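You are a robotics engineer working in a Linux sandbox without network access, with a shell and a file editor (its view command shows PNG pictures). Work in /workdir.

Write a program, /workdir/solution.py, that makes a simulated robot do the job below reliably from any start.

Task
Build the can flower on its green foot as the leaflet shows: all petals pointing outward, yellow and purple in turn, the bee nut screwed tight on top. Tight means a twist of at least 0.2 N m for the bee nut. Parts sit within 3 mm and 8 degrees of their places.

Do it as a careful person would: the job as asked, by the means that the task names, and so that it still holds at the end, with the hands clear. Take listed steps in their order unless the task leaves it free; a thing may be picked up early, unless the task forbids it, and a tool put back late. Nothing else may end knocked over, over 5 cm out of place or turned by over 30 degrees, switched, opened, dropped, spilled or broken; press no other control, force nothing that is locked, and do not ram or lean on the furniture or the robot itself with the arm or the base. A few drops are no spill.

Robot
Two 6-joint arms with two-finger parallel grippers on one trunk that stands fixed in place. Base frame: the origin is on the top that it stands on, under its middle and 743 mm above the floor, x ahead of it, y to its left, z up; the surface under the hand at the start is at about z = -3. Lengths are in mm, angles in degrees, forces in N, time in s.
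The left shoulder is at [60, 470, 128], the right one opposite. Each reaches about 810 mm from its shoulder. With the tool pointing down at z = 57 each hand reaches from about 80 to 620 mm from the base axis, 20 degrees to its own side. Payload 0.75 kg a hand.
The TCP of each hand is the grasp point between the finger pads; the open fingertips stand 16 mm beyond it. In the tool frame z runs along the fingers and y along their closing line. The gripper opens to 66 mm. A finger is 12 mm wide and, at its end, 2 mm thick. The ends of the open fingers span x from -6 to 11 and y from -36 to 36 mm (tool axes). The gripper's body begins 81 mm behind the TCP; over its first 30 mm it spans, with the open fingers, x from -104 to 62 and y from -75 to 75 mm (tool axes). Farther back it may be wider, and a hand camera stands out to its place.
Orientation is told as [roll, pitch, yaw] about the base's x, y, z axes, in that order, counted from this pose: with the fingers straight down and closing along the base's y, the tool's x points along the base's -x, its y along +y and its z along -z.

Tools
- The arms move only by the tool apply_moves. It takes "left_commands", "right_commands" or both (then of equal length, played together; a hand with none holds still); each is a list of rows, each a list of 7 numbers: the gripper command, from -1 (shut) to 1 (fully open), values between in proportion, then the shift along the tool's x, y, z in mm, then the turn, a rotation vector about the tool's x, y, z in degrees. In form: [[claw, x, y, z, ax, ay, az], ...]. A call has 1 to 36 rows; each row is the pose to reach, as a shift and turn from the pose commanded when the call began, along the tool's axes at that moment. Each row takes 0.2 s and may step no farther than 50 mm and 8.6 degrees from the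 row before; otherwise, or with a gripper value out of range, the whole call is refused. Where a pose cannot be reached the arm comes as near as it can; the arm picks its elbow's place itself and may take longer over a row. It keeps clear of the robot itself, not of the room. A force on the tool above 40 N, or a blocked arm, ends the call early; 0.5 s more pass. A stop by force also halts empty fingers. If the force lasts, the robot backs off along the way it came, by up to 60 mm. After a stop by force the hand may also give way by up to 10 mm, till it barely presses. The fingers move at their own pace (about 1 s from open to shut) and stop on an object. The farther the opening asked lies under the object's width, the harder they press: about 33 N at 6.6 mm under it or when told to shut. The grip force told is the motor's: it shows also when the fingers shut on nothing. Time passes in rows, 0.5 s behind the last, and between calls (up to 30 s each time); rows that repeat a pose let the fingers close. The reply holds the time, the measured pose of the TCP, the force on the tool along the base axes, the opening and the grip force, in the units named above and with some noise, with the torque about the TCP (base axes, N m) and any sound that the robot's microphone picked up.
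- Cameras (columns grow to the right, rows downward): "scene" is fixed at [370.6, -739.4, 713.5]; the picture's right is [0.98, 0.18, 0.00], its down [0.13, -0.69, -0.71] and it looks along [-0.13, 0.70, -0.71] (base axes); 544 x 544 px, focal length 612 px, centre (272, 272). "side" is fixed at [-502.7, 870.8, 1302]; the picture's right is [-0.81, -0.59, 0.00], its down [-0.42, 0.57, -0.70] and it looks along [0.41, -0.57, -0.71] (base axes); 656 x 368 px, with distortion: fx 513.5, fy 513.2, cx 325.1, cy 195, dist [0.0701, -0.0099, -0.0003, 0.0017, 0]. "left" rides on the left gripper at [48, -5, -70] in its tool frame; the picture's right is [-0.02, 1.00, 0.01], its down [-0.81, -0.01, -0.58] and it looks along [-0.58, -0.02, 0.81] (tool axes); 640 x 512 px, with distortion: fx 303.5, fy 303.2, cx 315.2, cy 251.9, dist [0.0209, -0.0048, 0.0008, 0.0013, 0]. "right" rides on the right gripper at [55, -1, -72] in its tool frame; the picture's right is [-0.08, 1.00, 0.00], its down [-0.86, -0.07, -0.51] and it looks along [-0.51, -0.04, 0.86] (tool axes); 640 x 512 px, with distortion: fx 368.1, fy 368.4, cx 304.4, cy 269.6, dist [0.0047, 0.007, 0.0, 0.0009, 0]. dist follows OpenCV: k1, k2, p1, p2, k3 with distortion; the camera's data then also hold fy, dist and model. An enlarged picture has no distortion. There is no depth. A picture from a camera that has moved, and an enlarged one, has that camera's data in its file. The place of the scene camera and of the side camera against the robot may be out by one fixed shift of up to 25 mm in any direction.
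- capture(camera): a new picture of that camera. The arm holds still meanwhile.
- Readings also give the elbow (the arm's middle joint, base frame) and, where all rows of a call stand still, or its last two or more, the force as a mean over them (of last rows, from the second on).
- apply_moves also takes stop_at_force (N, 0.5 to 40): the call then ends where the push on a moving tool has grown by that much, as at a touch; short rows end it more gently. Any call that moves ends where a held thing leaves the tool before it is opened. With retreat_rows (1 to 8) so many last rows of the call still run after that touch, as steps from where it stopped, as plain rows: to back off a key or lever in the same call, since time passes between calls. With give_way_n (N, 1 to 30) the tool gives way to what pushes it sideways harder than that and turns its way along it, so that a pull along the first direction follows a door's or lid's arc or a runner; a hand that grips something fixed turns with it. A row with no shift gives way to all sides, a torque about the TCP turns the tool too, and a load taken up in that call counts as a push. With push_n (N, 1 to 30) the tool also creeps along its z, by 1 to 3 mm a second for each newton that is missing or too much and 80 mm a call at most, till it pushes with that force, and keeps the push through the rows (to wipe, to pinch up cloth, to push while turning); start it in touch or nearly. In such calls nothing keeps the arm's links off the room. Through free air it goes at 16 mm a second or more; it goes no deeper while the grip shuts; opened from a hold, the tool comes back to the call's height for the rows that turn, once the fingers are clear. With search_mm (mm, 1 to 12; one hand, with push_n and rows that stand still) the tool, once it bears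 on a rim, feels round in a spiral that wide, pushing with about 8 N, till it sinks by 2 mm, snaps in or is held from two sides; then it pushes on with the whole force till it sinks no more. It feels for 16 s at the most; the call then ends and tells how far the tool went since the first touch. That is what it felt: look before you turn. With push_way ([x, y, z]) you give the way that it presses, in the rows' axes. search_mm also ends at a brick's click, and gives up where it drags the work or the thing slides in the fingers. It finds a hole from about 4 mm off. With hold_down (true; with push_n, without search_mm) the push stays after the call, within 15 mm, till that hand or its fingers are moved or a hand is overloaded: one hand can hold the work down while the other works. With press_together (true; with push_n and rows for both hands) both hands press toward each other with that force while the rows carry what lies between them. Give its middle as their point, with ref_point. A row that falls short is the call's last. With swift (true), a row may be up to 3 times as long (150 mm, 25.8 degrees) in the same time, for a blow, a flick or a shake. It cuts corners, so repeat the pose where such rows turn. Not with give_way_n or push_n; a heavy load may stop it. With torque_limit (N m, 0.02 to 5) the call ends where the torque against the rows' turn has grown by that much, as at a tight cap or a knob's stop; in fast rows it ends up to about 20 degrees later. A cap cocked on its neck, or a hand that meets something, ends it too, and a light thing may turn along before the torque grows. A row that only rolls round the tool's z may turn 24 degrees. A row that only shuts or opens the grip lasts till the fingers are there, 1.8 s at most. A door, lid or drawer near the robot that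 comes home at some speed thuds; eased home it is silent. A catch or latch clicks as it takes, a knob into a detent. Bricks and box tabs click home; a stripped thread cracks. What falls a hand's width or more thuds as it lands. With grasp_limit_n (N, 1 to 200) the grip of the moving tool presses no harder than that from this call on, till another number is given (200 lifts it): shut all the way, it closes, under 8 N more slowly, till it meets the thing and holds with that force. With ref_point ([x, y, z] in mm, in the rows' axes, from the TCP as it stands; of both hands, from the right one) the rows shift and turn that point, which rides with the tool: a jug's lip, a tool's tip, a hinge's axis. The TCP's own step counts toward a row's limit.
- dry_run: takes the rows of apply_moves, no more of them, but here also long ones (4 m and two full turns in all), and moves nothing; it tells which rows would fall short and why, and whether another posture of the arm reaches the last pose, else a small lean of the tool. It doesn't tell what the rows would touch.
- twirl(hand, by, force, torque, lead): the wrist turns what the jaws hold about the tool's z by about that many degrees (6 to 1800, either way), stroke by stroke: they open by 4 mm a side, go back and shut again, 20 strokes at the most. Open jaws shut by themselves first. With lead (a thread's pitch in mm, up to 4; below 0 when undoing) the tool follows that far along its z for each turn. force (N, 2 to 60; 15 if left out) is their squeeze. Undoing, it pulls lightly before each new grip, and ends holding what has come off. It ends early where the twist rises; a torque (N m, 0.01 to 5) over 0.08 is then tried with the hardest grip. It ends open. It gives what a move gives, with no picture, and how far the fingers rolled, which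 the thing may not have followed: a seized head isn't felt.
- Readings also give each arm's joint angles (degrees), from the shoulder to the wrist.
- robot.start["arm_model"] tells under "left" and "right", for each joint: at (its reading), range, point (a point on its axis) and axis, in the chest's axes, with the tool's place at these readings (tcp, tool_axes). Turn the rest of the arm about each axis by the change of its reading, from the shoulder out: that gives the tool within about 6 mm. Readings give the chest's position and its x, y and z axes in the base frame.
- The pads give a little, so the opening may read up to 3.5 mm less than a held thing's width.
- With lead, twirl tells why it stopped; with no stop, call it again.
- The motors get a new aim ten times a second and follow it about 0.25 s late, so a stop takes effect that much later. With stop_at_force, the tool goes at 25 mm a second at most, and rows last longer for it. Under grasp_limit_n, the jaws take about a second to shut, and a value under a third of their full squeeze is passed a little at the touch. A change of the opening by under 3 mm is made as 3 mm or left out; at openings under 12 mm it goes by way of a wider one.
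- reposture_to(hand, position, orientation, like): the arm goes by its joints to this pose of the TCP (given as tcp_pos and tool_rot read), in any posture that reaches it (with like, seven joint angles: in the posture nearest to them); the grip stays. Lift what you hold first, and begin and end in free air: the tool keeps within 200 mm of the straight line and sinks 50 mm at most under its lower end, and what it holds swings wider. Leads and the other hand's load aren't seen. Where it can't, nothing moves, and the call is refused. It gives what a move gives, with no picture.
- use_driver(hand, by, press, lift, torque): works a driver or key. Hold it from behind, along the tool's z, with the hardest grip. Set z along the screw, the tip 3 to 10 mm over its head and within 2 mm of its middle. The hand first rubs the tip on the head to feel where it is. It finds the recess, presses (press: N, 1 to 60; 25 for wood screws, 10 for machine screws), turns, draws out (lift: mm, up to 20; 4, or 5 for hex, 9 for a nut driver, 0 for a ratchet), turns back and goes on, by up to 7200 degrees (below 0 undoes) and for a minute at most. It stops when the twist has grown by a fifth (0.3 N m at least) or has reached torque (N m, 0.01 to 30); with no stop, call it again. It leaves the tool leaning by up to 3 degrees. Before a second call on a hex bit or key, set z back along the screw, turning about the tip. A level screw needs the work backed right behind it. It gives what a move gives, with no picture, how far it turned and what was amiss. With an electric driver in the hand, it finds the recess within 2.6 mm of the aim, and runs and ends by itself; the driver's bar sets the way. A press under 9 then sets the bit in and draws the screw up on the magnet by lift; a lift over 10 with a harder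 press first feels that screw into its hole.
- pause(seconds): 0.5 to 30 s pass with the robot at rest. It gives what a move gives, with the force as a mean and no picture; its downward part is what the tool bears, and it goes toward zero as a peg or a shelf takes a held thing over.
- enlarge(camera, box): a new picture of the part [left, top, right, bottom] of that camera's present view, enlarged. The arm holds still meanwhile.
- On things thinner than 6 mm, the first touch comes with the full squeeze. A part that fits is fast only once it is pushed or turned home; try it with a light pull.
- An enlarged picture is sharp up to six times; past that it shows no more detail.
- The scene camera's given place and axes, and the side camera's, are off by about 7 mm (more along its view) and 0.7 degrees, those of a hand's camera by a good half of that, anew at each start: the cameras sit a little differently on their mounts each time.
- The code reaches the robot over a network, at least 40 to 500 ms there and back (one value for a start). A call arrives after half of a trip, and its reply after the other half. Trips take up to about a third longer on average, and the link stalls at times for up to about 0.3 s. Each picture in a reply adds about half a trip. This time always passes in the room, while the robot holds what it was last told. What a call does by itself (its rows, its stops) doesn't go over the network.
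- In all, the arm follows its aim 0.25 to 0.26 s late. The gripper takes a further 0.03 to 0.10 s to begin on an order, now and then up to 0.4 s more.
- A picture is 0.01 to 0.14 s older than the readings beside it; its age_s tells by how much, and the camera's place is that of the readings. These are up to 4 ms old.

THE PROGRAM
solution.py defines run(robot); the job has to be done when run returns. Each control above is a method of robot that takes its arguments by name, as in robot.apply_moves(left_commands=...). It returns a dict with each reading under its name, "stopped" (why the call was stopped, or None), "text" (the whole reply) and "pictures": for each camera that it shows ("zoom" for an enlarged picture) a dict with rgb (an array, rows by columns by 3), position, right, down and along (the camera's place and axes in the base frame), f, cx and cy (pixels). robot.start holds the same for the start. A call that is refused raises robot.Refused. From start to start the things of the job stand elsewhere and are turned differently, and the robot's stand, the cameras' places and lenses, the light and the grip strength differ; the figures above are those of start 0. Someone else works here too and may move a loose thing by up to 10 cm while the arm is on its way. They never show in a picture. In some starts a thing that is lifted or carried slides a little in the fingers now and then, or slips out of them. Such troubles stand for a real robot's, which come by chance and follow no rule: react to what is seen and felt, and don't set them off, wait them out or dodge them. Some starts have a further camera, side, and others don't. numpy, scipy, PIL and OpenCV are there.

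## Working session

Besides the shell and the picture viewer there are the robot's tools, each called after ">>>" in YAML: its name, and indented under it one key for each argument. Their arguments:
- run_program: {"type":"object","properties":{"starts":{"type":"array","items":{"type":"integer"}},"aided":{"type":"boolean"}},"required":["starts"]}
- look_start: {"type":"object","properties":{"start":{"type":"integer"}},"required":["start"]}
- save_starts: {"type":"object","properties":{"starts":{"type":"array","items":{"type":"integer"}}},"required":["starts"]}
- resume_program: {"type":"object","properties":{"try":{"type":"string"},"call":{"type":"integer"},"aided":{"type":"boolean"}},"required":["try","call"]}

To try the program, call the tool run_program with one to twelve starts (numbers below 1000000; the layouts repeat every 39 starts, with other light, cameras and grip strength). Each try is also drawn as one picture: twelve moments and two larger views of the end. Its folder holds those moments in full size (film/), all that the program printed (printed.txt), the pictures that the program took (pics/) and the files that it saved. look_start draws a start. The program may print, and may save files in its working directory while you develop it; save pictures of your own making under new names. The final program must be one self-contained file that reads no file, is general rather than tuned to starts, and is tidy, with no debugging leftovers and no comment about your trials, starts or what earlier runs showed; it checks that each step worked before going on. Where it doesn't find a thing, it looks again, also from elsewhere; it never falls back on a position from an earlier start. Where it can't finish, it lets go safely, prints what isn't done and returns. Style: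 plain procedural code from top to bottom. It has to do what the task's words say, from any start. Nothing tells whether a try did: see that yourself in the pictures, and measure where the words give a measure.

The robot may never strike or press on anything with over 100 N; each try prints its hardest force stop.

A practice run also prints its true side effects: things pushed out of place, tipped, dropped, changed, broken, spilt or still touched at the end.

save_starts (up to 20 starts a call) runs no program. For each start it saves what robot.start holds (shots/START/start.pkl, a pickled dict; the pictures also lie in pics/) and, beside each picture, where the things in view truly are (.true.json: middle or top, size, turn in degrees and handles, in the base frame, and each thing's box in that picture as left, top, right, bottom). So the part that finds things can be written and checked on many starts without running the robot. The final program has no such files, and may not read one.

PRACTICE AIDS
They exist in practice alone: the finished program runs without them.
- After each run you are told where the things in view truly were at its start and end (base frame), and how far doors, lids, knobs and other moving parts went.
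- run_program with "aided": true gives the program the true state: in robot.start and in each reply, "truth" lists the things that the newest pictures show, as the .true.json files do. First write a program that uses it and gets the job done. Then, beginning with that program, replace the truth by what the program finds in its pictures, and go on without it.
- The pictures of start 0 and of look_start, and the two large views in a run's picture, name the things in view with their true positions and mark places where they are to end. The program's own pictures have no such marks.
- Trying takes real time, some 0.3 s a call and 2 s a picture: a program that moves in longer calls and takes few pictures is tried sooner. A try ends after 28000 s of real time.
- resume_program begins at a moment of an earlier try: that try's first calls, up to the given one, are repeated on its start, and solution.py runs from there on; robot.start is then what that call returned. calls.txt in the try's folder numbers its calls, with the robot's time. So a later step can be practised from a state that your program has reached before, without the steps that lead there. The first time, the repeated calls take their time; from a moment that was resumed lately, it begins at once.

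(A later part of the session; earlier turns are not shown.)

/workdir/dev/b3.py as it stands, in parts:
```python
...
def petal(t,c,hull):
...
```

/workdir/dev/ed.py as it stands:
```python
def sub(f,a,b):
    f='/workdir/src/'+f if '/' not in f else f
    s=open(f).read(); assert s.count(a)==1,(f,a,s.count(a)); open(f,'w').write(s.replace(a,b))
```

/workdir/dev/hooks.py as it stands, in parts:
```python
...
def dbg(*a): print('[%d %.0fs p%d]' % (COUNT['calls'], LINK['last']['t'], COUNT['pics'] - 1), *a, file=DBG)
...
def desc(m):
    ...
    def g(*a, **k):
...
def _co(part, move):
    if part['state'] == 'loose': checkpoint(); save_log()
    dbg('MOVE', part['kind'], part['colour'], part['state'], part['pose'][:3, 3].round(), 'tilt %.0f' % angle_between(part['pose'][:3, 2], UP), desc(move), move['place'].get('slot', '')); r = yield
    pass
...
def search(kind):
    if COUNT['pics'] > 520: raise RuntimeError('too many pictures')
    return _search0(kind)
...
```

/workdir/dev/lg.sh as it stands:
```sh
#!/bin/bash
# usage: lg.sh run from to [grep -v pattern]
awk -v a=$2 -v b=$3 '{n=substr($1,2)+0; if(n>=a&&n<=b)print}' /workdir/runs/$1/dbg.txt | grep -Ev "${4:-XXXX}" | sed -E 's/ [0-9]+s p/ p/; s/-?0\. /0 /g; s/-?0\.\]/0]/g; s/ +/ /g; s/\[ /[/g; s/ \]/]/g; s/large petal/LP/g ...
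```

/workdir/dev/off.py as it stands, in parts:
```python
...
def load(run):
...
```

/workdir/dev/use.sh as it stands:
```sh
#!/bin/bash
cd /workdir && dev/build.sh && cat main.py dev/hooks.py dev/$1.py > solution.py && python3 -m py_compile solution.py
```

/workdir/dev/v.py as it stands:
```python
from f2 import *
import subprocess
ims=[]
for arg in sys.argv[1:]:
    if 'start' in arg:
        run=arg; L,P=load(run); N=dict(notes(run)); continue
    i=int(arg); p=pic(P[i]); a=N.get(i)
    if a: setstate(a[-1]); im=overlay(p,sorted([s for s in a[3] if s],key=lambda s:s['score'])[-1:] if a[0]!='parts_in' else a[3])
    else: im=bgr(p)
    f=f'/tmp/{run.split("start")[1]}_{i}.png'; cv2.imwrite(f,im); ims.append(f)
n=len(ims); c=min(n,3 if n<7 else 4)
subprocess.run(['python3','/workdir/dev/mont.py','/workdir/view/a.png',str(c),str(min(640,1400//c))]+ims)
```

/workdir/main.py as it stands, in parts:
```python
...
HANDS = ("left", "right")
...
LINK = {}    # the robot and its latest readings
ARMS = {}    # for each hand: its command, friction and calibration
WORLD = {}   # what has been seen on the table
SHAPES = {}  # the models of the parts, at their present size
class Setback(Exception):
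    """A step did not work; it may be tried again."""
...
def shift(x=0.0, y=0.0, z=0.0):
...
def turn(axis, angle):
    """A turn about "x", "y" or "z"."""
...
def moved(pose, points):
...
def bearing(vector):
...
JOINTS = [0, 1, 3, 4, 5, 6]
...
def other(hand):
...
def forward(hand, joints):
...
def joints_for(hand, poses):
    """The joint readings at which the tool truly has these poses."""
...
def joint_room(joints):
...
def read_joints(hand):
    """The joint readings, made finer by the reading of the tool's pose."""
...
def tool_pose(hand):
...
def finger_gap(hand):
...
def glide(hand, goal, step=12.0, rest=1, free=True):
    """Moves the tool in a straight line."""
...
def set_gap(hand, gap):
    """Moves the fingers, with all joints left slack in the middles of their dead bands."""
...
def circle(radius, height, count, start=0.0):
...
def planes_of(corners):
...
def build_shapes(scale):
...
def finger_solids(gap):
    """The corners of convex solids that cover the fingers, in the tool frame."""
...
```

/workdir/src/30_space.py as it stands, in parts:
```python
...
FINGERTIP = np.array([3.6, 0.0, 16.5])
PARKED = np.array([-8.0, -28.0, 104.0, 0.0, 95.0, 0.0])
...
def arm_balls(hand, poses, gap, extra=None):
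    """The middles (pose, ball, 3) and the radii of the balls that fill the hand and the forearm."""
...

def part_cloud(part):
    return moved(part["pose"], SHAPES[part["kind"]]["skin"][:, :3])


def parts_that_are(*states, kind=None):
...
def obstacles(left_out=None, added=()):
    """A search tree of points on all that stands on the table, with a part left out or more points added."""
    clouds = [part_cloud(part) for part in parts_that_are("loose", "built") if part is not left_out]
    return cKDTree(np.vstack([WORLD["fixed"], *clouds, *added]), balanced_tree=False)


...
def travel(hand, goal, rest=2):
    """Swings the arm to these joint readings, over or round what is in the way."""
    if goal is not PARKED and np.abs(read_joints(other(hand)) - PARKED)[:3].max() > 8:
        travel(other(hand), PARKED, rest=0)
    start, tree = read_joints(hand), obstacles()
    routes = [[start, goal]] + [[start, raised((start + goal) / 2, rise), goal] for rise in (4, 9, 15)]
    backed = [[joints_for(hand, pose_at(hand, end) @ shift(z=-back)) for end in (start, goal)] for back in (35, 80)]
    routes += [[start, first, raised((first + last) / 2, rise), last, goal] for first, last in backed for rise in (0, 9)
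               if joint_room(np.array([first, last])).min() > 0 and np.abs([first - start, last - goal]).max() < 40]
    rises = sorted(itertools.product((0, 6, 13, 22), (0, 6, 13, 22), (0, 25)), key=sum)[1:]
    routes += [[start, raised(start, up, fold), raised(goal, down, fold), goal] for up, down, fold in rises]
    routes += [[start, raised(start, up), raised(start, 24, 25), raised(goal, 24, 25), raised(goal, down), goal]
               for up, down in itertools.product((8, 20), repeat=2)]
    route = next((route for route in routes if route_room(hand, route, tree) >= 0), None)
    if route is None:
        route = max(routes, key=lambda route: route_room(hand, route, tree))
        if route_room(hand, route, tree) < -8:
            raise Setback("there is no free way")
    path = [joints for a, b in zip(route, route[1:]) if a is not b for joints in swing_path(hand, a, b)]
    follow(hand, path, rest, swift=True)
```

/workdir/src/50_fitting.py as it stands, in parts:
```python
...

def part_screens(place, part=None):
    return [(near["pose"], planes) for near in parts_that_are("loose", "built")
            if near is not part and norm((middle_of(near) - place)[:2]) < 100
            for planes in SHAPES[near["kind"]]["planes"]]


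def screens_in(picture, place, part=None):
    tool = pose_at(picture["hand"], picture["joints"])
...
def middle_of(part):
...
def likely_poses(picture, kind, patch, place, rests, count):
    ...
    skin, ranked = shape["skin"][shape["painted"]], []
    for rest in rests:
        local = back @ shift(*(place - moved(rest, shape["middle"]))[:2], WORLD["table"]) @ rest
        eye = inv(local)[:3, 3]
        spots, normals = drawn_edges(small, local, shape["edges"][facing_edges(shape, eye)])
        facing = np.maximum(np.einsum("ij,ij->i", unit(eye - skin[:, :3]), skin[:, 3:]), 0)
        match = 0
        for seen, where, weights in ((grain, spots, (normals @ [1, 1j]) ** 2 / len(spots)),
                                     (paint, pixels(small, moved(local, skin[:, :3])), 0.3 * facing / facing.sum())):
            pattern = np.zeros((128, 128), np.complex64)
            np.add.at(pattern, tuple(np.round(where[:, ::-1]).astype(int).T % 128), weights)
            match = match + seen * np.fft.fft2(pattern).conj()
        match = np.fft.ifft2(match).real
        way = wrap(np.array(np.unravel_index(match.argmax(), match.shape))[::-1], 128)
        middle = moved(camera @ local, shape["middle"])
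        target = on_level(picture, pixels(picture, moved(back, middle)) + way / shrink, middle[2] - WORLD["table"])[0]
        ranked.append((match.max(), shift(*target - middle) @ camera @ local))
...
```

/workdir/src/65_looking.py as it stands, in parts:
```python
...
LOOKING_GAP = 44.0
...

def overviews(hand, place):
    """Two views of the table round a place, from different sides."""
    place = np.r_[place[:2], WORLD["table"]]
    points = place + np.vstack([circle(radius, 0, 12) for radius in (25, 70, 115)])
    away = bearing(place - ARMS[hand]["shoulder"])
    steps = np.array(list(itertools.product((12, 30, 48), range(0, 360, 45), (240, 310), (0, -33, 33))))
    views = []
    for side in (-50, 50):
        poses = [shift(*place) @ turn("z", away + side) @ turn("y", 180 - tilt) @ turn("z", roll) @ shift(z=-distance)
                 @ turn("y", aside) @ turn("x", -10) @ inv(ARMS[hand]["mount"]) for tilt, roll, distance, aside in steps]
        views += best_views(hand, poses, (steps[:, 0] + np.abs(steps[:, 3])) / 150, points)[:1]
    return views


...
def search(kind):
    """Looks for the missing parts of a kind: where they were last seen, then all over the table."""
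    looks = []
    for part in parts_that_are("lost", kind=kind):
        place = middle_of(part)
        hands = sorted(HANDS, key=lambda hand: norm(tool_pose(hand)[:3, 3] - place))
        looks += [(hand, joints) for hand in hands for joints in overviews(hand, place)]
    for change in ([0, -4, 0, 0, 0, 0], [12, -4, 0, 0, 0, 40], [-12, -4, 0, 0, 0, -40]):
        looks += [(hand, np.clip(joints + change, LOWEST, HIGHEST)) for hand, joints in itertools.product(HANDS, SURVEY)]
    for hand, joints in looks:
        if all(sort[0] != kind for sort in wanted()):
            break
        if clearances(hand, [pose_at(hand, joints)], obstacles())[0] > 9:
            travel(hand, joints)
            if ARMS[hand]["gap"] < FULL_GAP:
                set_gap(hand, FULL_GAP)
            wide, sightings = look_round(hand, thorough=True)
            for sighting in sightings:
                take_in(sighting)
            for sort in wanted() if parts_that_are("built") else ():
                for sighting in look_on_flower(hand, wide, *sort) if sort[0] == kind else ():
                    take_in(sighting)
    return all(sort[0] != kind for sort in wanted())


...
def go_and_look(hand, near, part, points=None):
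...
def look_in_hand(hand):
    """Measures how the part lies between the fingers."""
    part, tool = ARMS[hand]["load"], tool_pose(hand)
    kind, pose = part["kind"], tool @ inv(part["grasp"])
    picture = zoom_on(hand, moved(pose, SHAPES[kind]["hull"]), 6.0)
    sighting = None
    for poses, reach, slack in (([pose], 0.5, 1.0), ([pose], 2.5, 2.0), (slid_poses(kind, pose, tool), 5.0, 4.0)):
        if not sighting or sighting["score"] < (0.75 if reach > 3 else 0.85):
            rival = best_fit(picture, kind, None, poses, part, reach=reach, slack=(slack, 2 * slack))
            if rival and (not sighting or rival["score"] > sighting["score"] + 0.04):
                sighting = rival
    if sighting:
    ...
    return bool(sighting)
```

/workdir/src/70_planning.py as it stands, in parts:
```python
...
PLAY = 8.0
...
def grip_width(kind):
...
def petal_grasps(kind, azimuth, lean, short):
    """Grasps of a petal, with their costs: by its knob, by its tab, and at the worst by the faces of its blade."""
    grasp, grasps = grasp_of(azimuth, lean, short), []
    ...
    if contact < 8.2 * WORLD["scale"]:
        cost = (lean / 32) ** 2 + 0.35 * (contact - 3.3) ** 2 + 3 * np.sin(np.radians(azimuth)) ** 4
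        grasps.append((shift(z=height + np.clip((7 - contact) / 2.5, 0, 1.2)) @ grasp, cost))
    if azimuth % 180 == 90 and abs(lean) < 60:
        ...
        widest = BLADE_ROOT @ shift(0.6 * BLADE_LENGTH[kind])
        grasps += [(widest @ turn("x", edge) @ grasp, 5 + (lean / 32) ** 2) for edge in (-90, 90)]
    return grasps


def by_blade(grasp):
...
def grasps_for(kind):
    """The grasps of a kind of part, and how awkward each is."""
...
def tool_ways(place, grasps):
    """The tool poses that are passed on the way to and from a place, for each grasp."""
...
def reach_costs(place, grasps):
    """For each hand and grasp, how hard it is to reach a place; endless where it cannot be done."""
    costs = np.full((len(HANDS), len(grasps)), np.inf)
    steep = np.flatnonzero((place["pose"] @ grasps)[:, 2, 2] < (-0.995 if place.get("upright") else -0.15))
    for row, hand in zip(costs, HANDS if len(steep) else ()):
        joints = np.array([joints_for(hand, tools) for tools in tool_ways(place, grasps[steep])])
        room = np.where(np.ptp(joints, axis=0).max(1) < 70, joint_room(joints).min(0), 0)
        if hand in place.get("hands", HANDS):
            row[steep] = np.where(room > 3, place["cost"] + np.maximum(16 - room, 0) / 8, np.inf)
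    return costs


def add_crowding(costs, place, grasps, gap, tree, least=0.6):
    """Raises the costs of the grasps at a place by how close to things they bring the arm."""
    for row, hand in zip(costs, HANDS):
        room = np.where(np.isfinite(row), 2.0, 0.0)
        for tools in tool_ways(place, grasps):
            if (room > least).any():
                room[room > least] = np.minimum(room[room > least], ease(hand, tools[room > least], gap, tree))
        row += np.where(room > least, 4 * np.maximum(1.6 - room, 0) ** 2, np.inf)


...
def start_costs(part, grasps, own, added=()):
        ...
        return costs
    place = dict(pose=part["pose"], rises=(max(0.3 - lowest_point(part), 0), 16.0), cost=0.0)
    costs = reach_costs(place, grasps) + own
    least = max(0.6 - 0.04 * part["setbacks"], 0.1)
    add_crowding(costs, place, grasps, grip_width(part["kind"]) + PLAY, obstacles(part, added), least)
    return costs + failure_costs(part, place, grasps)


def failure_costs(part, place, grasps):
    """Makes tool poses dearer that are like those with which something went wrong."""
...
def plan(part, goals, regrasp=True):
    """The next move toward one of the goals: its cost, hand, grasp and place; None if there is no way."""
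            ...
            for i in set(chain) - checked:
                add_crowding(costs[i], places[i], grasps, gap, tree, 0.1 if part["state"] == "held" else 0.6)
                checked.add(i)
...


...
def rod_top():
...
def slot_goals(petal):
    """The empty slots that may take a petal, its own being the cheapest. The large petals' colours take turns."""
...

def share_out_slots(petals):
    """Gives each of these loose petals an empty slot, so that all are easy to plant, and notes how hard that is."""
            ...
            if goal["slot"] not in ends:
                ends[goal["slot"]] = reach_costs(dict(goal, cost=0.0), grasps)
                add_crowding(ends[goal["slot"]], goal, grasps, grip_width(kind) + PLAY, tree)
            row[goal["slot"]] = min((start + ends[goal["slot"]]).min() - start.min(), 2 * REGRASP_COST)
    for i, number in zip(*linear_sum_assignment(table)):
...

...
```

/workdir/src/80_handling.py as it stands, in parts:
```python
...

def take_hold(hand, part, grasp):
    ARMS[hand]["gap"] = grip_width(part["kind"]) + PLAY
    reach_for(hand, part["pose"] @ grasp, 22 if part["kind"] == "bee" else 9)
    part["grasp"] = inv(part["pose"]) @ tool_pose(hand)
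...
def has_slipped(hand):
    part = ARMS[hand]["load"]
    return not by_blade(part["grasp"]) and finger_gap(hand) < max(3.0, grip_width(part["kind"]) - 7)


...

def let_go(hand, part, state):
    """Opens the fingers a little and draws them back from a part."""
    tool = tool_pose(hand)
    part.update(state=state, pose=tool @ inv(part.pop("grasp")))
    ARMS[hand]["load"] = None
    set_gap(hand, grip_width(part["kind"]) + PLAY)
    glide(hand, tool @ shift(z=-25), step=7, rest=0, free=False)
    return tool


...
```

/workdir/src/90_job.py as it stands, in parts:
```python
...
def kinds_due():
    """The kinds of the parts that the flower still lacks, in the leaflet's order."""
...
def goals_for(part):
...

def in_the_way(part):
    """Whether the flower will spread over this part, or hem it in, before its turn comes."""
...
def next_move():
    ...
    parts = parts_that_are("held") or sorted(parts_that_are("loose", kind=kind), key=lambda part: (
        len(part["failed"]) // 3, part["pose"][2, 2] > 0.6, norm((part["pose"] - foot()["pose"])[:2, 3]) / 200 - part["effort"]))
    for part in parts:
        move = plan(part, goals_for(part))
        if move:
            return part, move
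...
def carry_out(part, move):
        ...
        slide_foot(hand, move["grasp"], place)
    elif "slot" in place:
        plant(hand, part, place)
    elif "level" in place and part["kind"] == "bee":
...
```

```bash
cd /workdir/dev && export OMP_NUM_THREADS=1 && cat > /tmp/e.py <<'EOF'
from ed import sub
sub('30_space.py','''def part_cloud(part):''','''def arm_cloud(hand):
    """Points on a hand and its forearm, as they stand."""
    middles, radii = arm_balls(hand, tool_pose(hand)[None], finger_gap(hand))
    globe = np.vstack([circle(np.sqrt(1 - z * z), z, 10) for z in np.linspace(-0.9, 0.9, 6)])
    return (middles[0, :, None] + radii[:, None, None] * globe).reshape(-1, 3)


def offering_hands():
    """The hand, if any, that holds a part up for the other one to take."""
    return [hand for hand in HANDS if ARMS[hand]["load"] and ARMS[hand]["load"]["state"] == "loose"]


def part_cloud(part):''')
sub('30_space.py','''    return cKDTree(np.vstack([WORLD["fixed"], *clouds, *added]), balanced_tree=False)''','''    return cKDTree(np.vstack([WORLD["fixed"], *clouds, *map(arm_cloud, offering_hands()), *added]), balanced_tree=False)''')
sub('30_space.py','''    if goal is not PARKED and np.abs(read_joints(other(hand)) - PARKED)[:3].max() > 8:
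        travel(other(hand), PARKED, rest=0)
    start, tree = read_joints(hand), obstacles()
''','''    if goal is not PARKED and not offering_hands() and np.abs(read_joints(other(hand)) - PARKED)[:3].max() > 8:
        travel(other(hand), PARKED, rest=0)
    start, tree = read_joints(hand), obstacles(added=[arm_cloud(other(hand))])
''')
sub('50_fitting.py','''def part_screens(place, part=None):
    return [(near["pose"], planes) for near in parts_that_are("loose", "built")
            if near is not part and norm((middle_of(near) - place)[:2]) < 100
            for planes in SHAPES[near["kind"]]["planes"]]
''','''def part_screens(place, part=None):
    """What stands in a camera's way near a place, as (pose, planes)."""
    fingers = [(tool_pose(hand), planes_of(corners)) for hand in offering_hands() for corners in finger_solids(finger_gap(hand))]
    return fingers + [(near["pose"], planes) for near in parts_that_are("loose", "built")
                      if near is not part and norm((middle_of(near) - place)[:2]) < 100
                      for planes in SHAPES[near["kind"]]["planes"]]
''')
sub('70_planning.py','''and at the worst by the faces of its blade."""''','''and by the faces of its blade."""''')
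sub('70_planning.py','''@ grasp, 5 + (lean / 32) ** 2)''','''@ grasp, 2.5 + (lean / 32) ** 2)''')
sub('70_planning.py','''    steep = np.flatnonzero((place["pose"] @ grasps)[:, 2, 2] < (-0.995 if place.get("upright") else -0.15))
    for row, hand in zip(costs, HANDS if len(steep) else ()):
        joints = np.array([joints_for(hand, tools) for tools in tool_ways(place, grasps[steep])])
        room = np.where(np.ptp(joints, axis=0).max(1) < 70, joint_room(joints).min(0), 0)
        if hand in place.get("hands", HANDS):
            row[steep] = np.where(room > 3, place["cost"] + np.maximum(16 - room, 0) / 8, np.inf)
    return costs
''','''    fitting = (place["pose"] @ grasps)[:, 2, 2] < (-0.995 if place.get("upright") else -0.15)
    if "taker" in place:
        tips = grasps[:, :3, :3] @ FINGERTIP + grasps[:, :3, 3]
        fitting &= (tips[:, 0] > 20) | (tips[:, 2] < 0)
    for hand in place.get("hands", HANDS) if fitting.any() else ():
        joints = np.array([joints_for(hand, tools) for tools in tool_ways(place, grasps[fitting])])
        room = np.where(np.ptp(joints, axis=0).max(1) < 70, joint_room(joints).min(0), 0)
        costs[HANDS.index(hand), fitting] = np.where(room > 3, place["cost"] + np.maximum(16 - room, 0) / 8, np.inf)
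    return costs
''')
sub('70_planning.py','''def share_out_slots(petals):''','''def meeting_places(petal):
    """Poses in the air in which one hand may offer a petal, for the other to take it by its knob and plant it."""
    grasps, own = grasps_for(petal["kind"])
    grasps, tree, gap = grasps[own < 0.3], obstacles(petal), grip_width(petal["kind"]) + PLAY
    planting = np.min([with_crowding(reach_costs(goal, grasps), goal, grasps, gap, tree) for goal in slot_goals(petal)], 0)
    spots = [np.array([x, y, WORLD["table"] + 75]) for x in (150, 260, 370) for y in range(-220, 221, 110)]
    places = []
    for spot, taker, tilt, spin in itertools.product(spots, HANDS, (35, 60), range(0, 360, 30)):
        pose = shift(*spot) @ turn("z", bearing(ARMS[taker]["shoulder"] - spot)) @ turn("y", tilt) @ turn("z", spin)
        if norm((spot - rod_top())[:2]) > 150 and tree.query(part_cloud(dict(petal, pose=pose))[::20])[0].min() > 20:
            place = dict(pose=pose, rises=(0.0, 16.0), cost=2.0, hands=[taker])
            cost = np.sort(with_crowding(reach_costs(place, grasps) + planting, place, grasps, gap, tree, 1.5), None)[3]
            places += [dict(place, cost=cost, hands=[other(taker)], taker=taker)] if cost < np.inf else []
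    return places


def share_out_slots(petals):''')
sub('70_planning.py','''def add_crowding(costs, place, grasps, gap, tree, least=0.6):
    """Raises the costs of the grasps at a place by how close to things they bring the arm."""
    for row, hand in zip(costs, HANDS):
        room = np.where(np.isfinite(row), 2.0, 0.0)
''','''def with_crowding(costs, place, grasps, gap, tree, least=0.6):
    """The costs of the grasps at a place, raised by how close to things they bring the arm."""
    rooms = np.where(np.isfinite(costs), 2.0, 0.0)
    for room, hand in zip(rooms, HANDS):
''')
sub('70_planning.py','''        row += np.where(room > least, 4 * np.maximum(1.6 - room, 0) ** 2, np.inf)
''','''    return costs + np.where(rooms > least, 4 * np.maximum(1.6 - rooms, 0) ** 2, np.inf)
''')
sub('70_planning.py','''    costs = reach_costs(place, grasps) + own
    least = max(0.6 - 0.04 * part["setbacks"], 0.1)
    add_crowding(costs, place, grasps, grip_width(part["kind"]) + PLAY, obstacles(part, added), least)
    return costs + failure_costs(part, place, grasps)
''','''    costs = reach_costs(place, grasps) + own + failure_costs(part, place, grasps)
    least = max(0.6 - 0.04 * part["setbacks"], 0.1)
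    return with_crowding(costs, place, grasps, grip_width(part["kind"]) + PLAY, obstacles(part, added), least)
''')
sub('70_planning.py','''                add_crowding(costs[i], places[i]''','''                costs[i] = with_crowding(costs[i], places[i]''')
sub('70_planning.py','''                ends[goal["slot"]] = reach_costs(dict(goal, cost=0.0), grasps)
                add_crowding(ends[goal["slot"]], goal, grasps, grip_width(kind) + PLAY, tree)
''','''                costs = reach_costs(dict(goal, cost=0.0), grasps)
                ends[goal["slot"]] = with_crowding(costs, goal, grasps, grip_width(kind) + PLAY, tree)
''')
sub('80_handling.py','''def let_go(hand, part, state):
    """Opens the fingers a little and draws them back from a part."""
    tool = tool_pose(hand)
    part.update(state=state, pose=tool @ inv(part.pop("grasp")))
    ARMS[hand]["load"] = None
    set_gap(hand, grip_width(part["kind"]) + PLAY)
    glide(hand, tool @ shift(z=-25), step=7, rest=0, free=False)
    return tool
''','''def draw_back(hand, part, distance=25):
    """Opens the fingers a little and draws them back from a part."""
    tool, ARMS[hand]["load"] = tool_pose(hand), None
    set_gap(hand, grip_width(part["kind"]) + PLAY)
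    glide(hand, tool @ shift(z=-distance), step=7, rest=0, free=False)


def let_go(hand, part, state):
    """Leaves a part where it is. Tells the tool's pose at that."""
    tool = tool_pose(hand)
    part.update(state=state, pose=tool @ inv(part.pop("grasp")))
    draw_back(hand, part)
    return tool


def hand_over(hand, petal, place):
    """Holds a petal up by its blade or its tab, and lets the other hand take it by its knob."""
    kind, taker = petal["kind"], place["taker"]
    travel(hand, joints_for(hand, place["pose"] @ petal["grasp"]))
    if not look_in_hand(hand):
        raise Setback(f"the {kind} is not seen in the hand")
    holder, grasp, ARMS[taker]["gap"] = hand, petal["grasp"], LOOKING_GAP
    petal.update(state="loose", pose=tool_pose(hand) @ inv(grasp))
    try:
        move = plan(petal, [dict(goal, hands=[taker]) for goal in slot_goals(petal)], regrasp=False)
        if not move or not go_and_look(taker, petal["pose"] @ move["grasp"], petal):
            raise Setback(f"the {kind} cannot be handed over there")
        take_hold(taker, petal, move["grasp"], 2 * PLAY)
        if abs(finger_gap(taker) - grip_width(kind)) > 3.5:
            raise Setback(f"the other hand has missed the {kind}")
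        holder, grasp = taker, petal["grasp"]
    finally:
        petal.update(state="held", grasp=grasp)
        ARMS[holder]["load"] = petal
        draw_back(other(holder), petal, 45)
    petal["setbacks"] = 0
    look_in_hand(taker)
''')
sub('80_handling.py','''def take_hold(hand, part, grasp):
    ARMS[hand]["gap"] = grip_width(part["kind"]) + PLAY
''','''def take_hold(hand, part, grasp, play=PLAY):
    ARMS[hand]["gap"] = grip_width(part["kind"]) + play
''')
sub('90_job.py','''    part, tool = ARMS[hand]["load"], tool_pose(hand)
    ARMS[hand]["load"], pose = None, tool @ inv(part.pop("grasp"))
    part.update(state="lost", pose=pose)
    set_gap(hand, grip_width(part["kind"]) + PLAY)
    glide(hand, tool @ shift(z=-25), step=7, rest=0, free=False)
''','''    part = ARMS[hand]["load"]
    tool, pose = let_go(hand, part, "lost"), part["pose"]
''')
sub('90_job.py','''        move = plan(part, goals_for(part))
''','''        move = plan(part, goals_for(part) + (meeting_places(part) if is_awkward(part) else []))
''')
sub('90_job.py','''def in_the_way(part):''','''def is_awkward(part):
    """Whether this is a petal that does not lie upright, or is not held by its knob."""
    if "petal" in part["kind"] and part["state"] == "held":
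        return by_blade(part["grasp"]) or moved(part["grasp"], FINGERTIP)[2] < 0
    return "petal" in part["kind"] and part["pose"][2, 2] < 0.6


def in_the_way(part):''')
sub('90_job.py','''len(part["failed"]) // 3, part["pose"][2, 2] > 0.6,''','''len(part["failed"]) // 3, not is_awkward(part),''')
sub('90_job.py','''    elif "slot" in place:
''','''    elif "taker" in place:
        hand_over(hand, part, place)
    elif "slot" in place:
''')
sub('65_looking.py','''def overviews(hand, place):
    """Two views of the table round a place, from different sides."""''','''def overviews(hand, place, tilts=(12, 30, 48), sides=(-50, 50)):
    """Views of the table round a place, from different sides."""''')
sub('65_looking.py','itertools.product((12, 30, 48), range(0, 360, 45)','itertools.product(tilts, range(0, 360, 45)')
sub('65_looking.py','    for side in (-50, 50):\n','    for side in sides:\n')
sub('65_looking.py','''    for change in ([0, -4''','''    for hand in HANDS if looks and parts_that_are("built") else ():
        looks += [(hand, joints) for joints in overviews(hand, rod_top(), (52, 62), (-65, 0, 65))]
    for change in ([0, -4''')
sub('65_looking.py','where they were last seen, then all over','where they were last seen, under the flower, then all over')
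sub('50_fitting.py','0.3 * facing / facing.sum())):','0.3 * facing / (facing.sum() + 1e-6))):')
EOF
python3 - < /tmp/e.py; sed -i "s/COUNT\['pics'\] > 520/COUNT['pics'] > 900/; s/move\['place'\].get('slot', ''))/move['place'].get('slot', move['place']['pose'][:3, 3].round() if 'taker' in move['place'] else ''))/" hooks.py; ./use.sh full; python3 undef.py; cat > k8.py <<'EOF'
from i3 import *
import re
for r in sys.argv[1:]:
  L,P=load(r)
  for l in open(f'/workdir/runs/{r}/dbg.txt'):
    m=re.search(r'\[(\d+) .*MOVE (\w+ petal) \w+ loose \[(.*)\] tilt (\d+) (.*)',l)
    if m and int(m[4])>60:
        W,A=pickle.load(open(f'/workdir/runs/{r}/state_{m[1]}.pkl','rb')); WORLD.update(W); ARMS.update(A); build_shapes(W['scale'])
        LINK['last']=[d for n,k,d,c in L[:int(m[1])+1] if 'left_tcp_pos' in d][-1]
        if kinds_due()[0]!=m[2]: continue
        p=min(parts_that_are('loose',kind=m[2]),key=lambda p:norm(p['pose'][:3,3]-np.array(m[3].split(),float)))
        t=time.time(); M_=meeting_places(p); t1=time.time()-t; mv=plan(p,goals_for(p)+M_)
        print(r[4:],m[1],m[2][0],m[4],m[5].strip(),'->',len(M_),desc(mv),mv and ('taker' in mv['place'] and mv['place']['pose'][:3,3].round()),round(t1,1),round(time.time()-t,1))
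EOF
python3 k8.py 039_start21 039_start15 038_start11
```

```text
unused set()
long lines 0
start21 503 l 90 36.7 r az 90 lean -90 steps 3 -> 98 4.5 r az 90 lean -90 steps 1 [ 150. -220.   73.] 0.9 1.1
start21 521 l 90 22.9 r az 105 lean -54 steps 2 -> 98 4.5 r az 90 lean -90 steps 1 [ 150. -220.   73.] 0.8 1.0
start21 629 s 90 25.9 l az -90 lean -90 steps 2 -> 98 14.7 l az -90 lean -82 steps 2 False 0.8 3.7
start21 646 s 90 12.2 l az -105 lean -54 steps 1 1 -> 98 12.2 l az -105 lean -54 steps 1 False 0.8 2.8
start21 664 s 91 12.4 l az 75 lean 65 steps 1 0 -> 98 12.4 l az 75 lean 65 steps 1 False 0.8 2.8
start21 697 s 89 9.2 l az -45 lean 54 steps 1 1 -> 98 9.2 l az -45 lean 54 steps 1 False 0.8 1.1
start21 699 s 89 12.4 l az -75 lean 65 steps 1 2 -> 98 12.4 l az -75 lean 65 steps 1 False 0.9 1.2
start21 867 s 87 5.3 l az -45 lean 35 steps 1 2 -> 98 5.3 l az -45 lean 35 steps 1 False 0.8 1.1
start21 881 s 88 9.6 l az -60 lean 45 steps 1 2 -> 98 9.6 l az -60 lean 45 steps 1 False 0.7 1.1
start21 895 s 88 7.5 l az -60 lean 35 steps 1 2 -> 98 7.5 l az -60 lean 35 steps 1 False 0.8 1.2
start15 320 l 90 26.6 r az -90 lean -90 steps 2 -> 265 7.5 r az -90 lean -90 steps 1 [ 150. -220.   73.] 1.7 1.9
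start15 338 l 175 16.5 r az -90 lean 126 steps 2 -> 265 14.2 r az 90 lean 180 steps 2 False 1.8 11.1
start15 356 l 90 26.6 r az 90 lean -82 steps 2 -> 265 7.6 r az 90 lean -82 steps 1 [ 150. -220.   73.] 1.6 1.9
start15 373 l 90 13.4 r az 75 lean 54 steps 1 2 -> 265 5.4 r az -90 lean -90 steps 1 [ 150. -220.   73.] 1.6 1.9
start15 396 l 90 13.2 r az 105 lean -65 steps 1 4 -> 154 13.2 r az 105 lean -65 steps 1 False 1.2 3.2
start11 335 l 175 24.7 r az -90 lean 180 steps 3 -> 232 17.8 r az -90 lean 180 steps 2 False 1.8 10.6
start11 354 l 175 17.4 r az 90 lean 126 steps 2 -> 232 15.5 r az 90 lean 126 steps 2 False 1.3 10.3
start11 371 l 89 26.1 r az -90 lean -90 steps 2 -> 232 4.5 r az -90 lean -90 steps 1 [ 150. -220.   69.] 1.8 2.0
start11 373 l 89 17.2 l az -105 lean -65 steps 1 3 -> 232 4.5 r az -90 lean -90 steps 1 [ 150. -220.   69.] 1.7 2.0
start11 394 l 92 26.7 r az -90 lean -74 steps 2 -> 232 5.1 r az -90 lean -74 steps 1 [ 370. -110.   69.] 1.7 2.0
start11 413 l 90 12.1 l az 75 lean 65 steps 1 2 -> 232 4.6 r az -90 lean -82 steps 1 [ 370. -110.   69.] 1.7 1.9
start11 438 l 89 13.8 l az 75 lean 54 steps 1 3 -> 232 4.6 r az 90 lean 82 steps 1 [ 150. -220.   69.] 1.7 2.0
```

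```bash
cd /workdir/dev && export OMP_NUM_THREADS=1 && cat > k9.py <<'EOF'
from i3 import *
import collections
W,A=pickle.load(open(f'/workdir/runs/{run}/state_338.pkl','rb')); WORLD.update(W); ARMS.update(A); build_shapes(W['scale'])
G,own=grasps_for('large petal'); K=G[own<.3]; lean=np.degrees(np.arccos(-G[:,2,2])); tips=G[:,:3,:3]@FINGERTIP+G[:,:3,3]; T=G[(tips[:,2]<0)&(lean<140)]
C=collections.Counter()
for z,x,y,tilt,aside,spin in itertools.product((75,130),(150,260,370),range(-220,221,110),(45,55,65,75),(-80,-40,0,40,80),range(0,360,30)):
    spot=np.array([x,y,z]); pose=shift(*spot)@turn('z',bearing(ARMS['left']['shoulder']-spot)+aside)@turn('y',tilt)@turn('z',spin)
    pl=dict(pose=pose,rises=(0.,16.),cost=0.)
    if np.isfinite(reach_costs(dict(pl,hands=['right']),T)).any() and np.isfinite(reach_costs(dict(pl,hands=['left']),K)).sum()>3: C[z,tilt,aside]+=1
print(sorted(C.items()))
EOF
python3 k9.py 039_start15
```

```text
[((75, 45, -80), 18), ((75, 45, -40), 16), ((75, 45, 0), 12), ((75, 45, 40), 12), ((75, 45, 80), 2), ((75, 55, -80), 56), ((75, 55, -40), 58), ((75, 55, 0), 28), ((75, 55, 40), 42), ((75, 55, 80), 10), ((75, 65, -80), 56), ((75, 65, -40), 72), ((75, 65, 0), 40), ((75, 65, 40), 44), ((75, 65, 80), 12), ((75, 75, -80), 80), ((75, 75, -40), 122), ((75, 75, 0), 52), ((75, 75, 40), 76), ((75, 75, 80), 20), ((130, 45, -80), 16), ((130, 45, -40), 20), ((130, 45, 0), 20), ((130, 45, 40), 12), ((130, 55, -80), 50), ((130, 55, -40), 62), ((130, 55, 0), 32), ((130, 55, 40), 40), ((130, 55, 80), 8), ((130, 65, -80), 62), ((130, 65, -40), 74), ((130, 65, 0), 42), ((130, 65, 40), 42), ((130, 65, 80), 10), ((130, 75, -80), 90), ((130, 75, -40), 126), ((130, 75, 0), 54), ((130, 75, 40), 72), ((130, 75, 80), 22)]
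```

```bash
cd /workdir/dev && export OMP_NUM_THREADS=1 && cat > /tmp/e.py <<'EOF'
from ed import sub
sub('70_planning.py','''    for spot, taker, tilt, spin in itertools.product(spots, HANDS, (35, 60), range(0, 360, 30)):
        pose = shift(*spot) @ turn("z", bearing(ARMS[taker]["shoulder"] - spot)) @ turn("y", tilt) @ turn("z", spin)
''','''    for spot, taker, (tilt, aside), spin in itertools.product(spots, HANDS, ((40, 0), (68, -40), (68, 40)), range(0, 360, 30)):
        pose = shift(*spot) @ turn("z", bearing(ARMS[taker]["shoulder"] - spot) + aside) @ turn("y", tilt) @ turn("z", spin)
''')
sub('70_planning.py','WORLD["table"] + 75])','WORLD["table"] + 80])')
sub('70_planning.py','''+ 3 * np.sin(np.radians(azimuth)) ** 4
''','''+ 3 * np.sin(np.radians(azimuth)) ** 4 + 4 * (abs(lean) > 40)
''')
EOF
python3 - < /tmp/e.py; ./use.sh full;  python3 k8.py 039_start15 038_start11 037_start6 | cut -c1-130
```

```text
start15 320 l 90 26.6 r az -90 lean -90 steps 2 -> 480 7.5 r az -90 lean -90 steps 1 [ 150. -220.   78.] 3.2 3.6
start15 338 l 175 16.5 r az -90 lean 126 steps 2 -> 480 7.0 r az -90 lean -145 steps 1 [ 150. -110.   78.] 3.0 3.4
start15 356 l 90 26.6 r az 90 lean -82 steps 2 -> 480 7.6 r az 90 lean -82 steps 1 [ 150. -220.   78.] 2.9 3.3
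start15 373 l 90 13.4 r az 75 lean 54 steps 1 2 -> 480 5.4 r az -90 lean -90 steps 1 [ 150. -220.   78.] 3.1 3.4
start15 396 l 90 13.2 r az 105 lean -65 steps 1 4 -> 272 14.0 r az 90 lean -90 steps 2 False 2.1 4.3
start11 335 l 175 24.7 r az -90 lean 180 steps 3 -> 437 13.0 r az -90 lean 180 steps 2 False 3.0 7.5
start11 354 l 175 17.4 r az 90 lean 126 steps 2 -> 437 4.0 r az -90 lean 126 steps 1 [ 370. -110.   74.] 2.9 3.3
start11 371 l 89 26.1 r az -90 lean -90 steps 2 -> 437 4.5 r az -90 lean -90 steps 1 [ 150. -220.   74.] 3.0 3.3
start11 373 l 89 17.2 l az -105 lean -65 steps 1 3 -> 437 4.5 r az -90 lean -90 steps 1 [ 150. -220.   74.] 2.9 3.2
start11 394 l 92 26.7 r az -90 lean -74 steps 2 -> 437 5.1 r az -90 lean -74 steps 1 [ 150. -220.   74.] 2.9 3.2
start11 413 l 90 12.1 l az 75 lean 65 steps 1 2 -> 437 4.6 r az -90 lean -82 steps 1 [ 150. -220.   74.] 2.9 3.2
start11 438 l 89 13.8 l az 75 lean 54 steps 1 3 -> 437 4.6 r az -90 lean -82 steps 1 [ 150. -220.   74.] 2.9 3.3
start6 399 l 174 16.7 r az 90 lean 126 steps 2 -> 422 5.8 r az 90 lean -145 steps 1 [ 260. -220.   77.] 2.7 3.1
start6 420 l 90 3.9 r az 45 lean 45 steps 1 2 -> 422 4.0 r az -90 lean -126 steps 1 [150.   0.  77.] 2.6 3.0
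start6 886 s 99 9.2 l az -60 lean 45 steps 1 2 -> 366 9.7 l az 90 lean -65 steps 1 [150. 220.  77.] 2.2 2.5
start6 888 s 90 19.6 l az -75 lean 42 steps 1 2 -> 366 23.6 l az -75 lean 42 steps 1 False 2.2 2.7
```

```bash
cd /workdir && dev/lg.sh 039_start20 645 668 'settle|dip|past' | cut -c1-110; cd dev; python3 - <<'EOF'
from off import *
L,P=load('039_start20')
for i in (658,659,774):
    n,k,d,c=L[i]; print(i,[l for l in d['text'].split('\n') if 'reach' in l or 'short' in l][:2],d['left_joint angles'],len(k.get('left_commands',k.get('right_commands',[]))),list(k))
EOF
cd ..; dev/lg.sh 039_start17 355 380 'settle|dip|past' | cut -c1-110;  dev/lg.sh 039_start18 340 401 'settle|past' | cut -c1-110; cd dev; python3 v.py 039_start17 209 039_start21 184 189 039_start18 212 215 221
```

```text
[645 p272] look_at small disc T [0.95/0.88] [0.8 0.7 -0.1] [0.1 -0.4 1.7]
[647 p273] in_hand T [0.95/0.44] gap 9.4 [0.2 -0.1 -0.1] [0.7 0.7 2.5]
[652 p274] push [0.3 -0.1 1.3] [9.3, -11.8, 1.2]
[653 p275] in_hand T [0.98/0.37] gap 9.4 [-0.2 0 0.1] [0.1 -1.1 0.3]
[657 p276] look_at SP T [0.86/0.94] [0.5 0 0.4] [0.6 -0.3 0]
[657 p276] MOVE SP teal loose [181. 414. 4.] tilt 0 0.7 l az 165 lean 16 steps 1 0
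[658 p276] STEP-SETBACK the arm fell short
[658 p276] MOVE SP teal loose [181. 414. 4.] tilt 0 1.0 l az 30 lean 16 steps 1 1
[659 p276] STEP-SETBACK the arm fell short
[659 p276] MOVE SP teal loose [181. 414. 4.] tilt 0 1.5 l az -150 lean -25 steps 1 1
[660 p276] STEP-SETBACK the arm fell short
[660 p276] MOVE SP teal loose [457. 455. 4.] tilt 0 0.0 l az 0 lean -0 steps 1 1
[662 p277] look_at SP T [0.84/1.00] [-0.2 0 -0.6] [0.3 -0.3 0]
658 ["left hand out of reach, approached as far as the arm can: row 10 (row 10: the arm would meet the robot's body; short by 4.0 mm and 1.0 degrees)"] [5.2, -22.0, 0.0, 149.9, 11.2, 61.6, 36.0] 12 ['left_commands', 'swift']
659 ["left hand out of reach, approached as far as the arm can: row 7 (row 7: the arm would meet the robot's body; short by 3.0 mm and 11.0 degrees)"] [35.1, -23.4, 0.0, 151.2, -6.9, 60.7, -17.9] 11 ['left_commands', 'swift']
774 ["left hand out of reach, approached as far as the arm can: row 9 (row 9: the arm would meet the robot's body; short by 24.0 mm and 5.0 degrees)"] [8.0, -22.6, 0.0, 150.6, 16.9, 59.7, -141.4] 11 ['left_commands', 'swift']
[360 p207] in_hand T [0.86/0.41] gap 9.8 [-0.4 0.1 -0.6] [-1.4 -0.5 0.5]
[360 p207] MOVE LP purple held [487. -218. 3.] tilt 23 0.4 r az -1 lean -44 steps 1 0
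[362 p208] look_at large disc T [0.96/0.93] [-0.8 0 0.3] [0.2 0 0.3]
[364 p209] in_hand False [None, None, None] gap 9.8 [0 0 0] [0 0 0]
[364 p209] STEP-SETBACK the LP is not seen in the hand
[364 p209] MOVE LP purple held [487. -218. 3.] tilt 23 2.8 r az -1 lean -44 steps 1 0
[366 p210] look_at large disc T [0.93/0.88] [-0.1 0.6 0.4] [0 0 0]
[368 p211] in_hand False [None, None, None] gap 9.8 [0 0 0] [0 0 0]
[368 p211] STEP-SETBACK the LP is not seen in the hand
[368 p211] MOVE LP purple held [487. -218. 3.] tilt 23 2.8 r az -1 lean -44 steps 1 2
[370 p212] look_at large disc T [0.97/0.93] [-0.2 -0.1 0.1] [-0.1 0.1 0]
[372 p213] in_hand False [None, None, None] gap 9.8 [0 0 0] [0 0 0]
[372 p213] STEP-SETBACK the LP is not seen in the hand
[372 p213] MOVE LP purple held [487. -218. 3.] tilt 23 3.7 r az -1 lean -44 steps 1 3
[374 p214] look_at large disc T [0.94/0.92] [-0.9 -0.3 -0.3] [0 0 0]
[376 p215] in_hand T [0.88/0.16] gap 9.8 [0.1 -0.1 -0.1] [0.3 0.1 -0.1]
[342 p208] look_at large disc T [0.93/0.84] [-0.4 -0.5 -0.9] [-0.8 -0.2 0.3]
[342 p208] MOVE LP yellow loose [106. -127. 9.] tilt 23 0.7 r az 0 lean -16 steps 1 0
[344 p209] look_at LP T [0.89/1.00] [-0.3 1.9 -2.2] [-0.6 0.1 -0.3]
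[348 p209] dip 3.6 [0.5 0.2 -0.1]
[351 p210] in_hand T [0.82/0.37, 0.83/0.37] gap 9.7 [-0.3 0.1 0.3] [-0.9 0 -0.1]
[351 p210] MOVE LP yellow held [106. -125. 6.] tilt 23 0.4 r az -0 lean -16 steps 1 0
[353 p211] look_at large disc T [0.93/0.92] [0.5 -0.3 0.1] [0 0 0]
[355 p212] in_hand T [None, None, 0.90/0.13] gap 9.7 [-5. 0.8 2.4] [1.1 1.8 0.7]
[355 p212] STEP-SETBACK the LP has slid in the fingers
[355 p212] MOVE LP yellow held [106. -125. 6.] tilt 23 2.5 r az 1 lean -18 steps 1 0
[357 p213] look_at large disc T [0.94/0.91] [-0.1 0.3 0] [0 0 0]
[359 p214] in_hand T [0.87/0.14] gap 9.7 [0.4 -0.3 0.2] [0 -0.5 -0.3]
[362 p215] dip push 13.0 [0 -0.6 2.3]
[363 p215] dip push 3.8 [0.8 -0.6 3.7]
[364 p215] STEP-SETBACK the LP did not go in
[364 p215] MOVE LP yellow held [106. -125. 6.] tilt 23 3.0 r az 1 lean -17 steps 1 1
[366 p216] look_at large disc T [0.94/0.91] [0.3 0.6 0.6] [0.2 -0.3 -0.3]
[368 p217] in_hand T [None, None, 0.95/0.13] gap 9.7 [2.5 0.3 -1.6] [0.9 -0.2 0.2]
[375 p218] dip push 11.1 [0.3 -0.3 2.8]
[376 p218] dip push 4.3 [0.9 0 4.3]
[377 p218] STEP-SETBACK the LP did not go in
[377 p218] MOVE LP yellow held [106. -125. 6.] tilt 23 3.9 r az 1 lean -17 steps 1 5
[379 p219] look_at large disc T [0.91/0.92] [-0.1 -0.1 0.3] [0 0.5 -0.8]
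[381 p220] in_hand T [None, None, 0.89/0.17] gap 9.7 [-0.3 -2.9 0.5] [-2.1 0 -2.9]
[392 p221] dip push 10.9 [0 0.5 2.6]
[393 p221] dip push 4.1 [0.2 1.6 3.7]
[394 p221] STEP-SETBACK the LP did not go in
[396 p222] in_hand T [None, 0.82/0.38] gap 9.7 [2.5 1.8 -1.4] [1.4 -0.6 1.9]
[398 p222] dip push 6.0 [-1.1 1.8 -0.7]
[399 p222] dip push 1.8 [-1.2 2.2 0.6]
[401 p222] SET_ASIDE right None calls 7
[401 p222] MOVE LP purple loose [542. -249. 11.] tilt 22 1.0 r az 0 lean 8 steps 1 2
```

View /workdir/view/a.png

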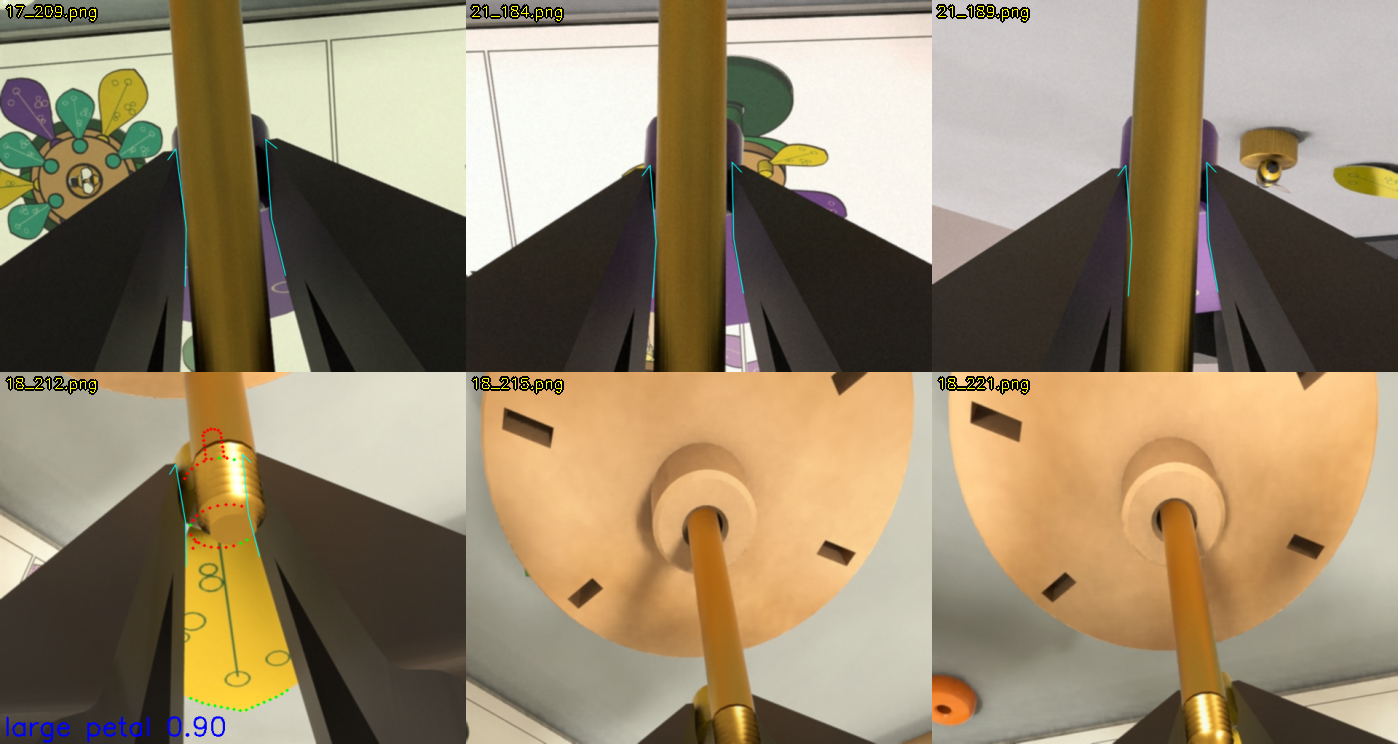

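```bash
cd /workdir/dev && export OMP_NUM_THREADS=1 && cat > k10.py <<'EOF'
from off import *
bad=[];good=[]
for d in sorted(glob.glob('/workdir/runs/03[6-9]_start*')):
    run=d.split('/')[-1]
    try: L,P=load(run)
    except Exception as e: continue
    for n,k,r,c in L:
        if n!='apply_moves': continue
        h='left' if 'left_commands' in k else 'right'; q=np.array(r[h+'_joint angles'])[JOINTS]; T=forward(h,q)
        pts=moved(T,[[0,0,0],[0,0,-81],[0,0,-130],[0,0,-200]])-ARMS[h]['shoulder']*[1,1,0]; row=np.r_[norm(pts[:,:2],axis=1),pts[1,2],q[[1,2,4]]]
        (bad if "robot's body" in r['text'] else good).append(row)
        if 'out of reach' in r['text'] and "robot's body" not in r['text']: print(run,[l for l in r['text'].split('\n') if 'out of reach' in l][0][50:200],q)
print(np.array(bad).round()); g=np.array(good); print(g[np.argsort(g[:,1])[:60:4]].round()); print(g[np.argsort(g[:,0])[:20:4]].round())
EOF
python3 k10.py
```

```text
[[153. 162. 169. 180. 129. -22. 150.  62.]
 [145. 156. 163. 173. 126. -23. 151.  61.]
 [148. 160. 168. 182. 126. -21. 150.  63.]
 [162. 166. 169. 176. 129. -23. 151.  60.]
 [157. 163. 167. 175. 130. -23. 151.  61.]
 [157. 163. 167. 175. 130. -23. 151.  61.]
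 [155. 161. 166. 175. 130. -23. 151.  61.]]
[[129. 115. 114. 125. 359. -44. 120. 116.]
 [135. 126. 129. 144. 352. -41. 120. 115.]
 [138. 129. 132. 146. 354. -40. 120. 115.]
 [137. 129. 133. 148. 353. -40. 120. 115.]
 [137. 129. 132. 147. 354. -40. 120. 115.]
 [138. 129. 132. 147. 353. -40. 120. 115.]
 [137. 129. 133. 148. 352. -40. 120. 115.]
 [138. 129. 132. 147. 354. -40. 120. 115.]
 [138. 130. 133. 147. 354. -40. 120. 115.]
 [137. 130. 134. 149. 353. -40. 120. 115.]
 [139. 130. 133. 148. 351. -40. 120. 115.]
 [138. 130. 134. 149. 352. -40. 120. 115.]
 [139. 131. 134. 149. 353. -40. 120. 115.]
 [139. 131. 134. 149. 355. -40. 119. 115.]
 [139. 131. 134. 149. 352. -40. 120. 115.]]
[[129. 116. 117. 129. 361. -43. 120. 116.]
 [135. 126. 129. 144. 352. -41. 120. 115.]
 [137. 129. 132. 147. 353. -40. 120. 115.]
 [137. 129. 132. 147. 353. -40. 120. 115.]
 [137. 129. 133. 148. 353. -40. 120. 115.]]
```

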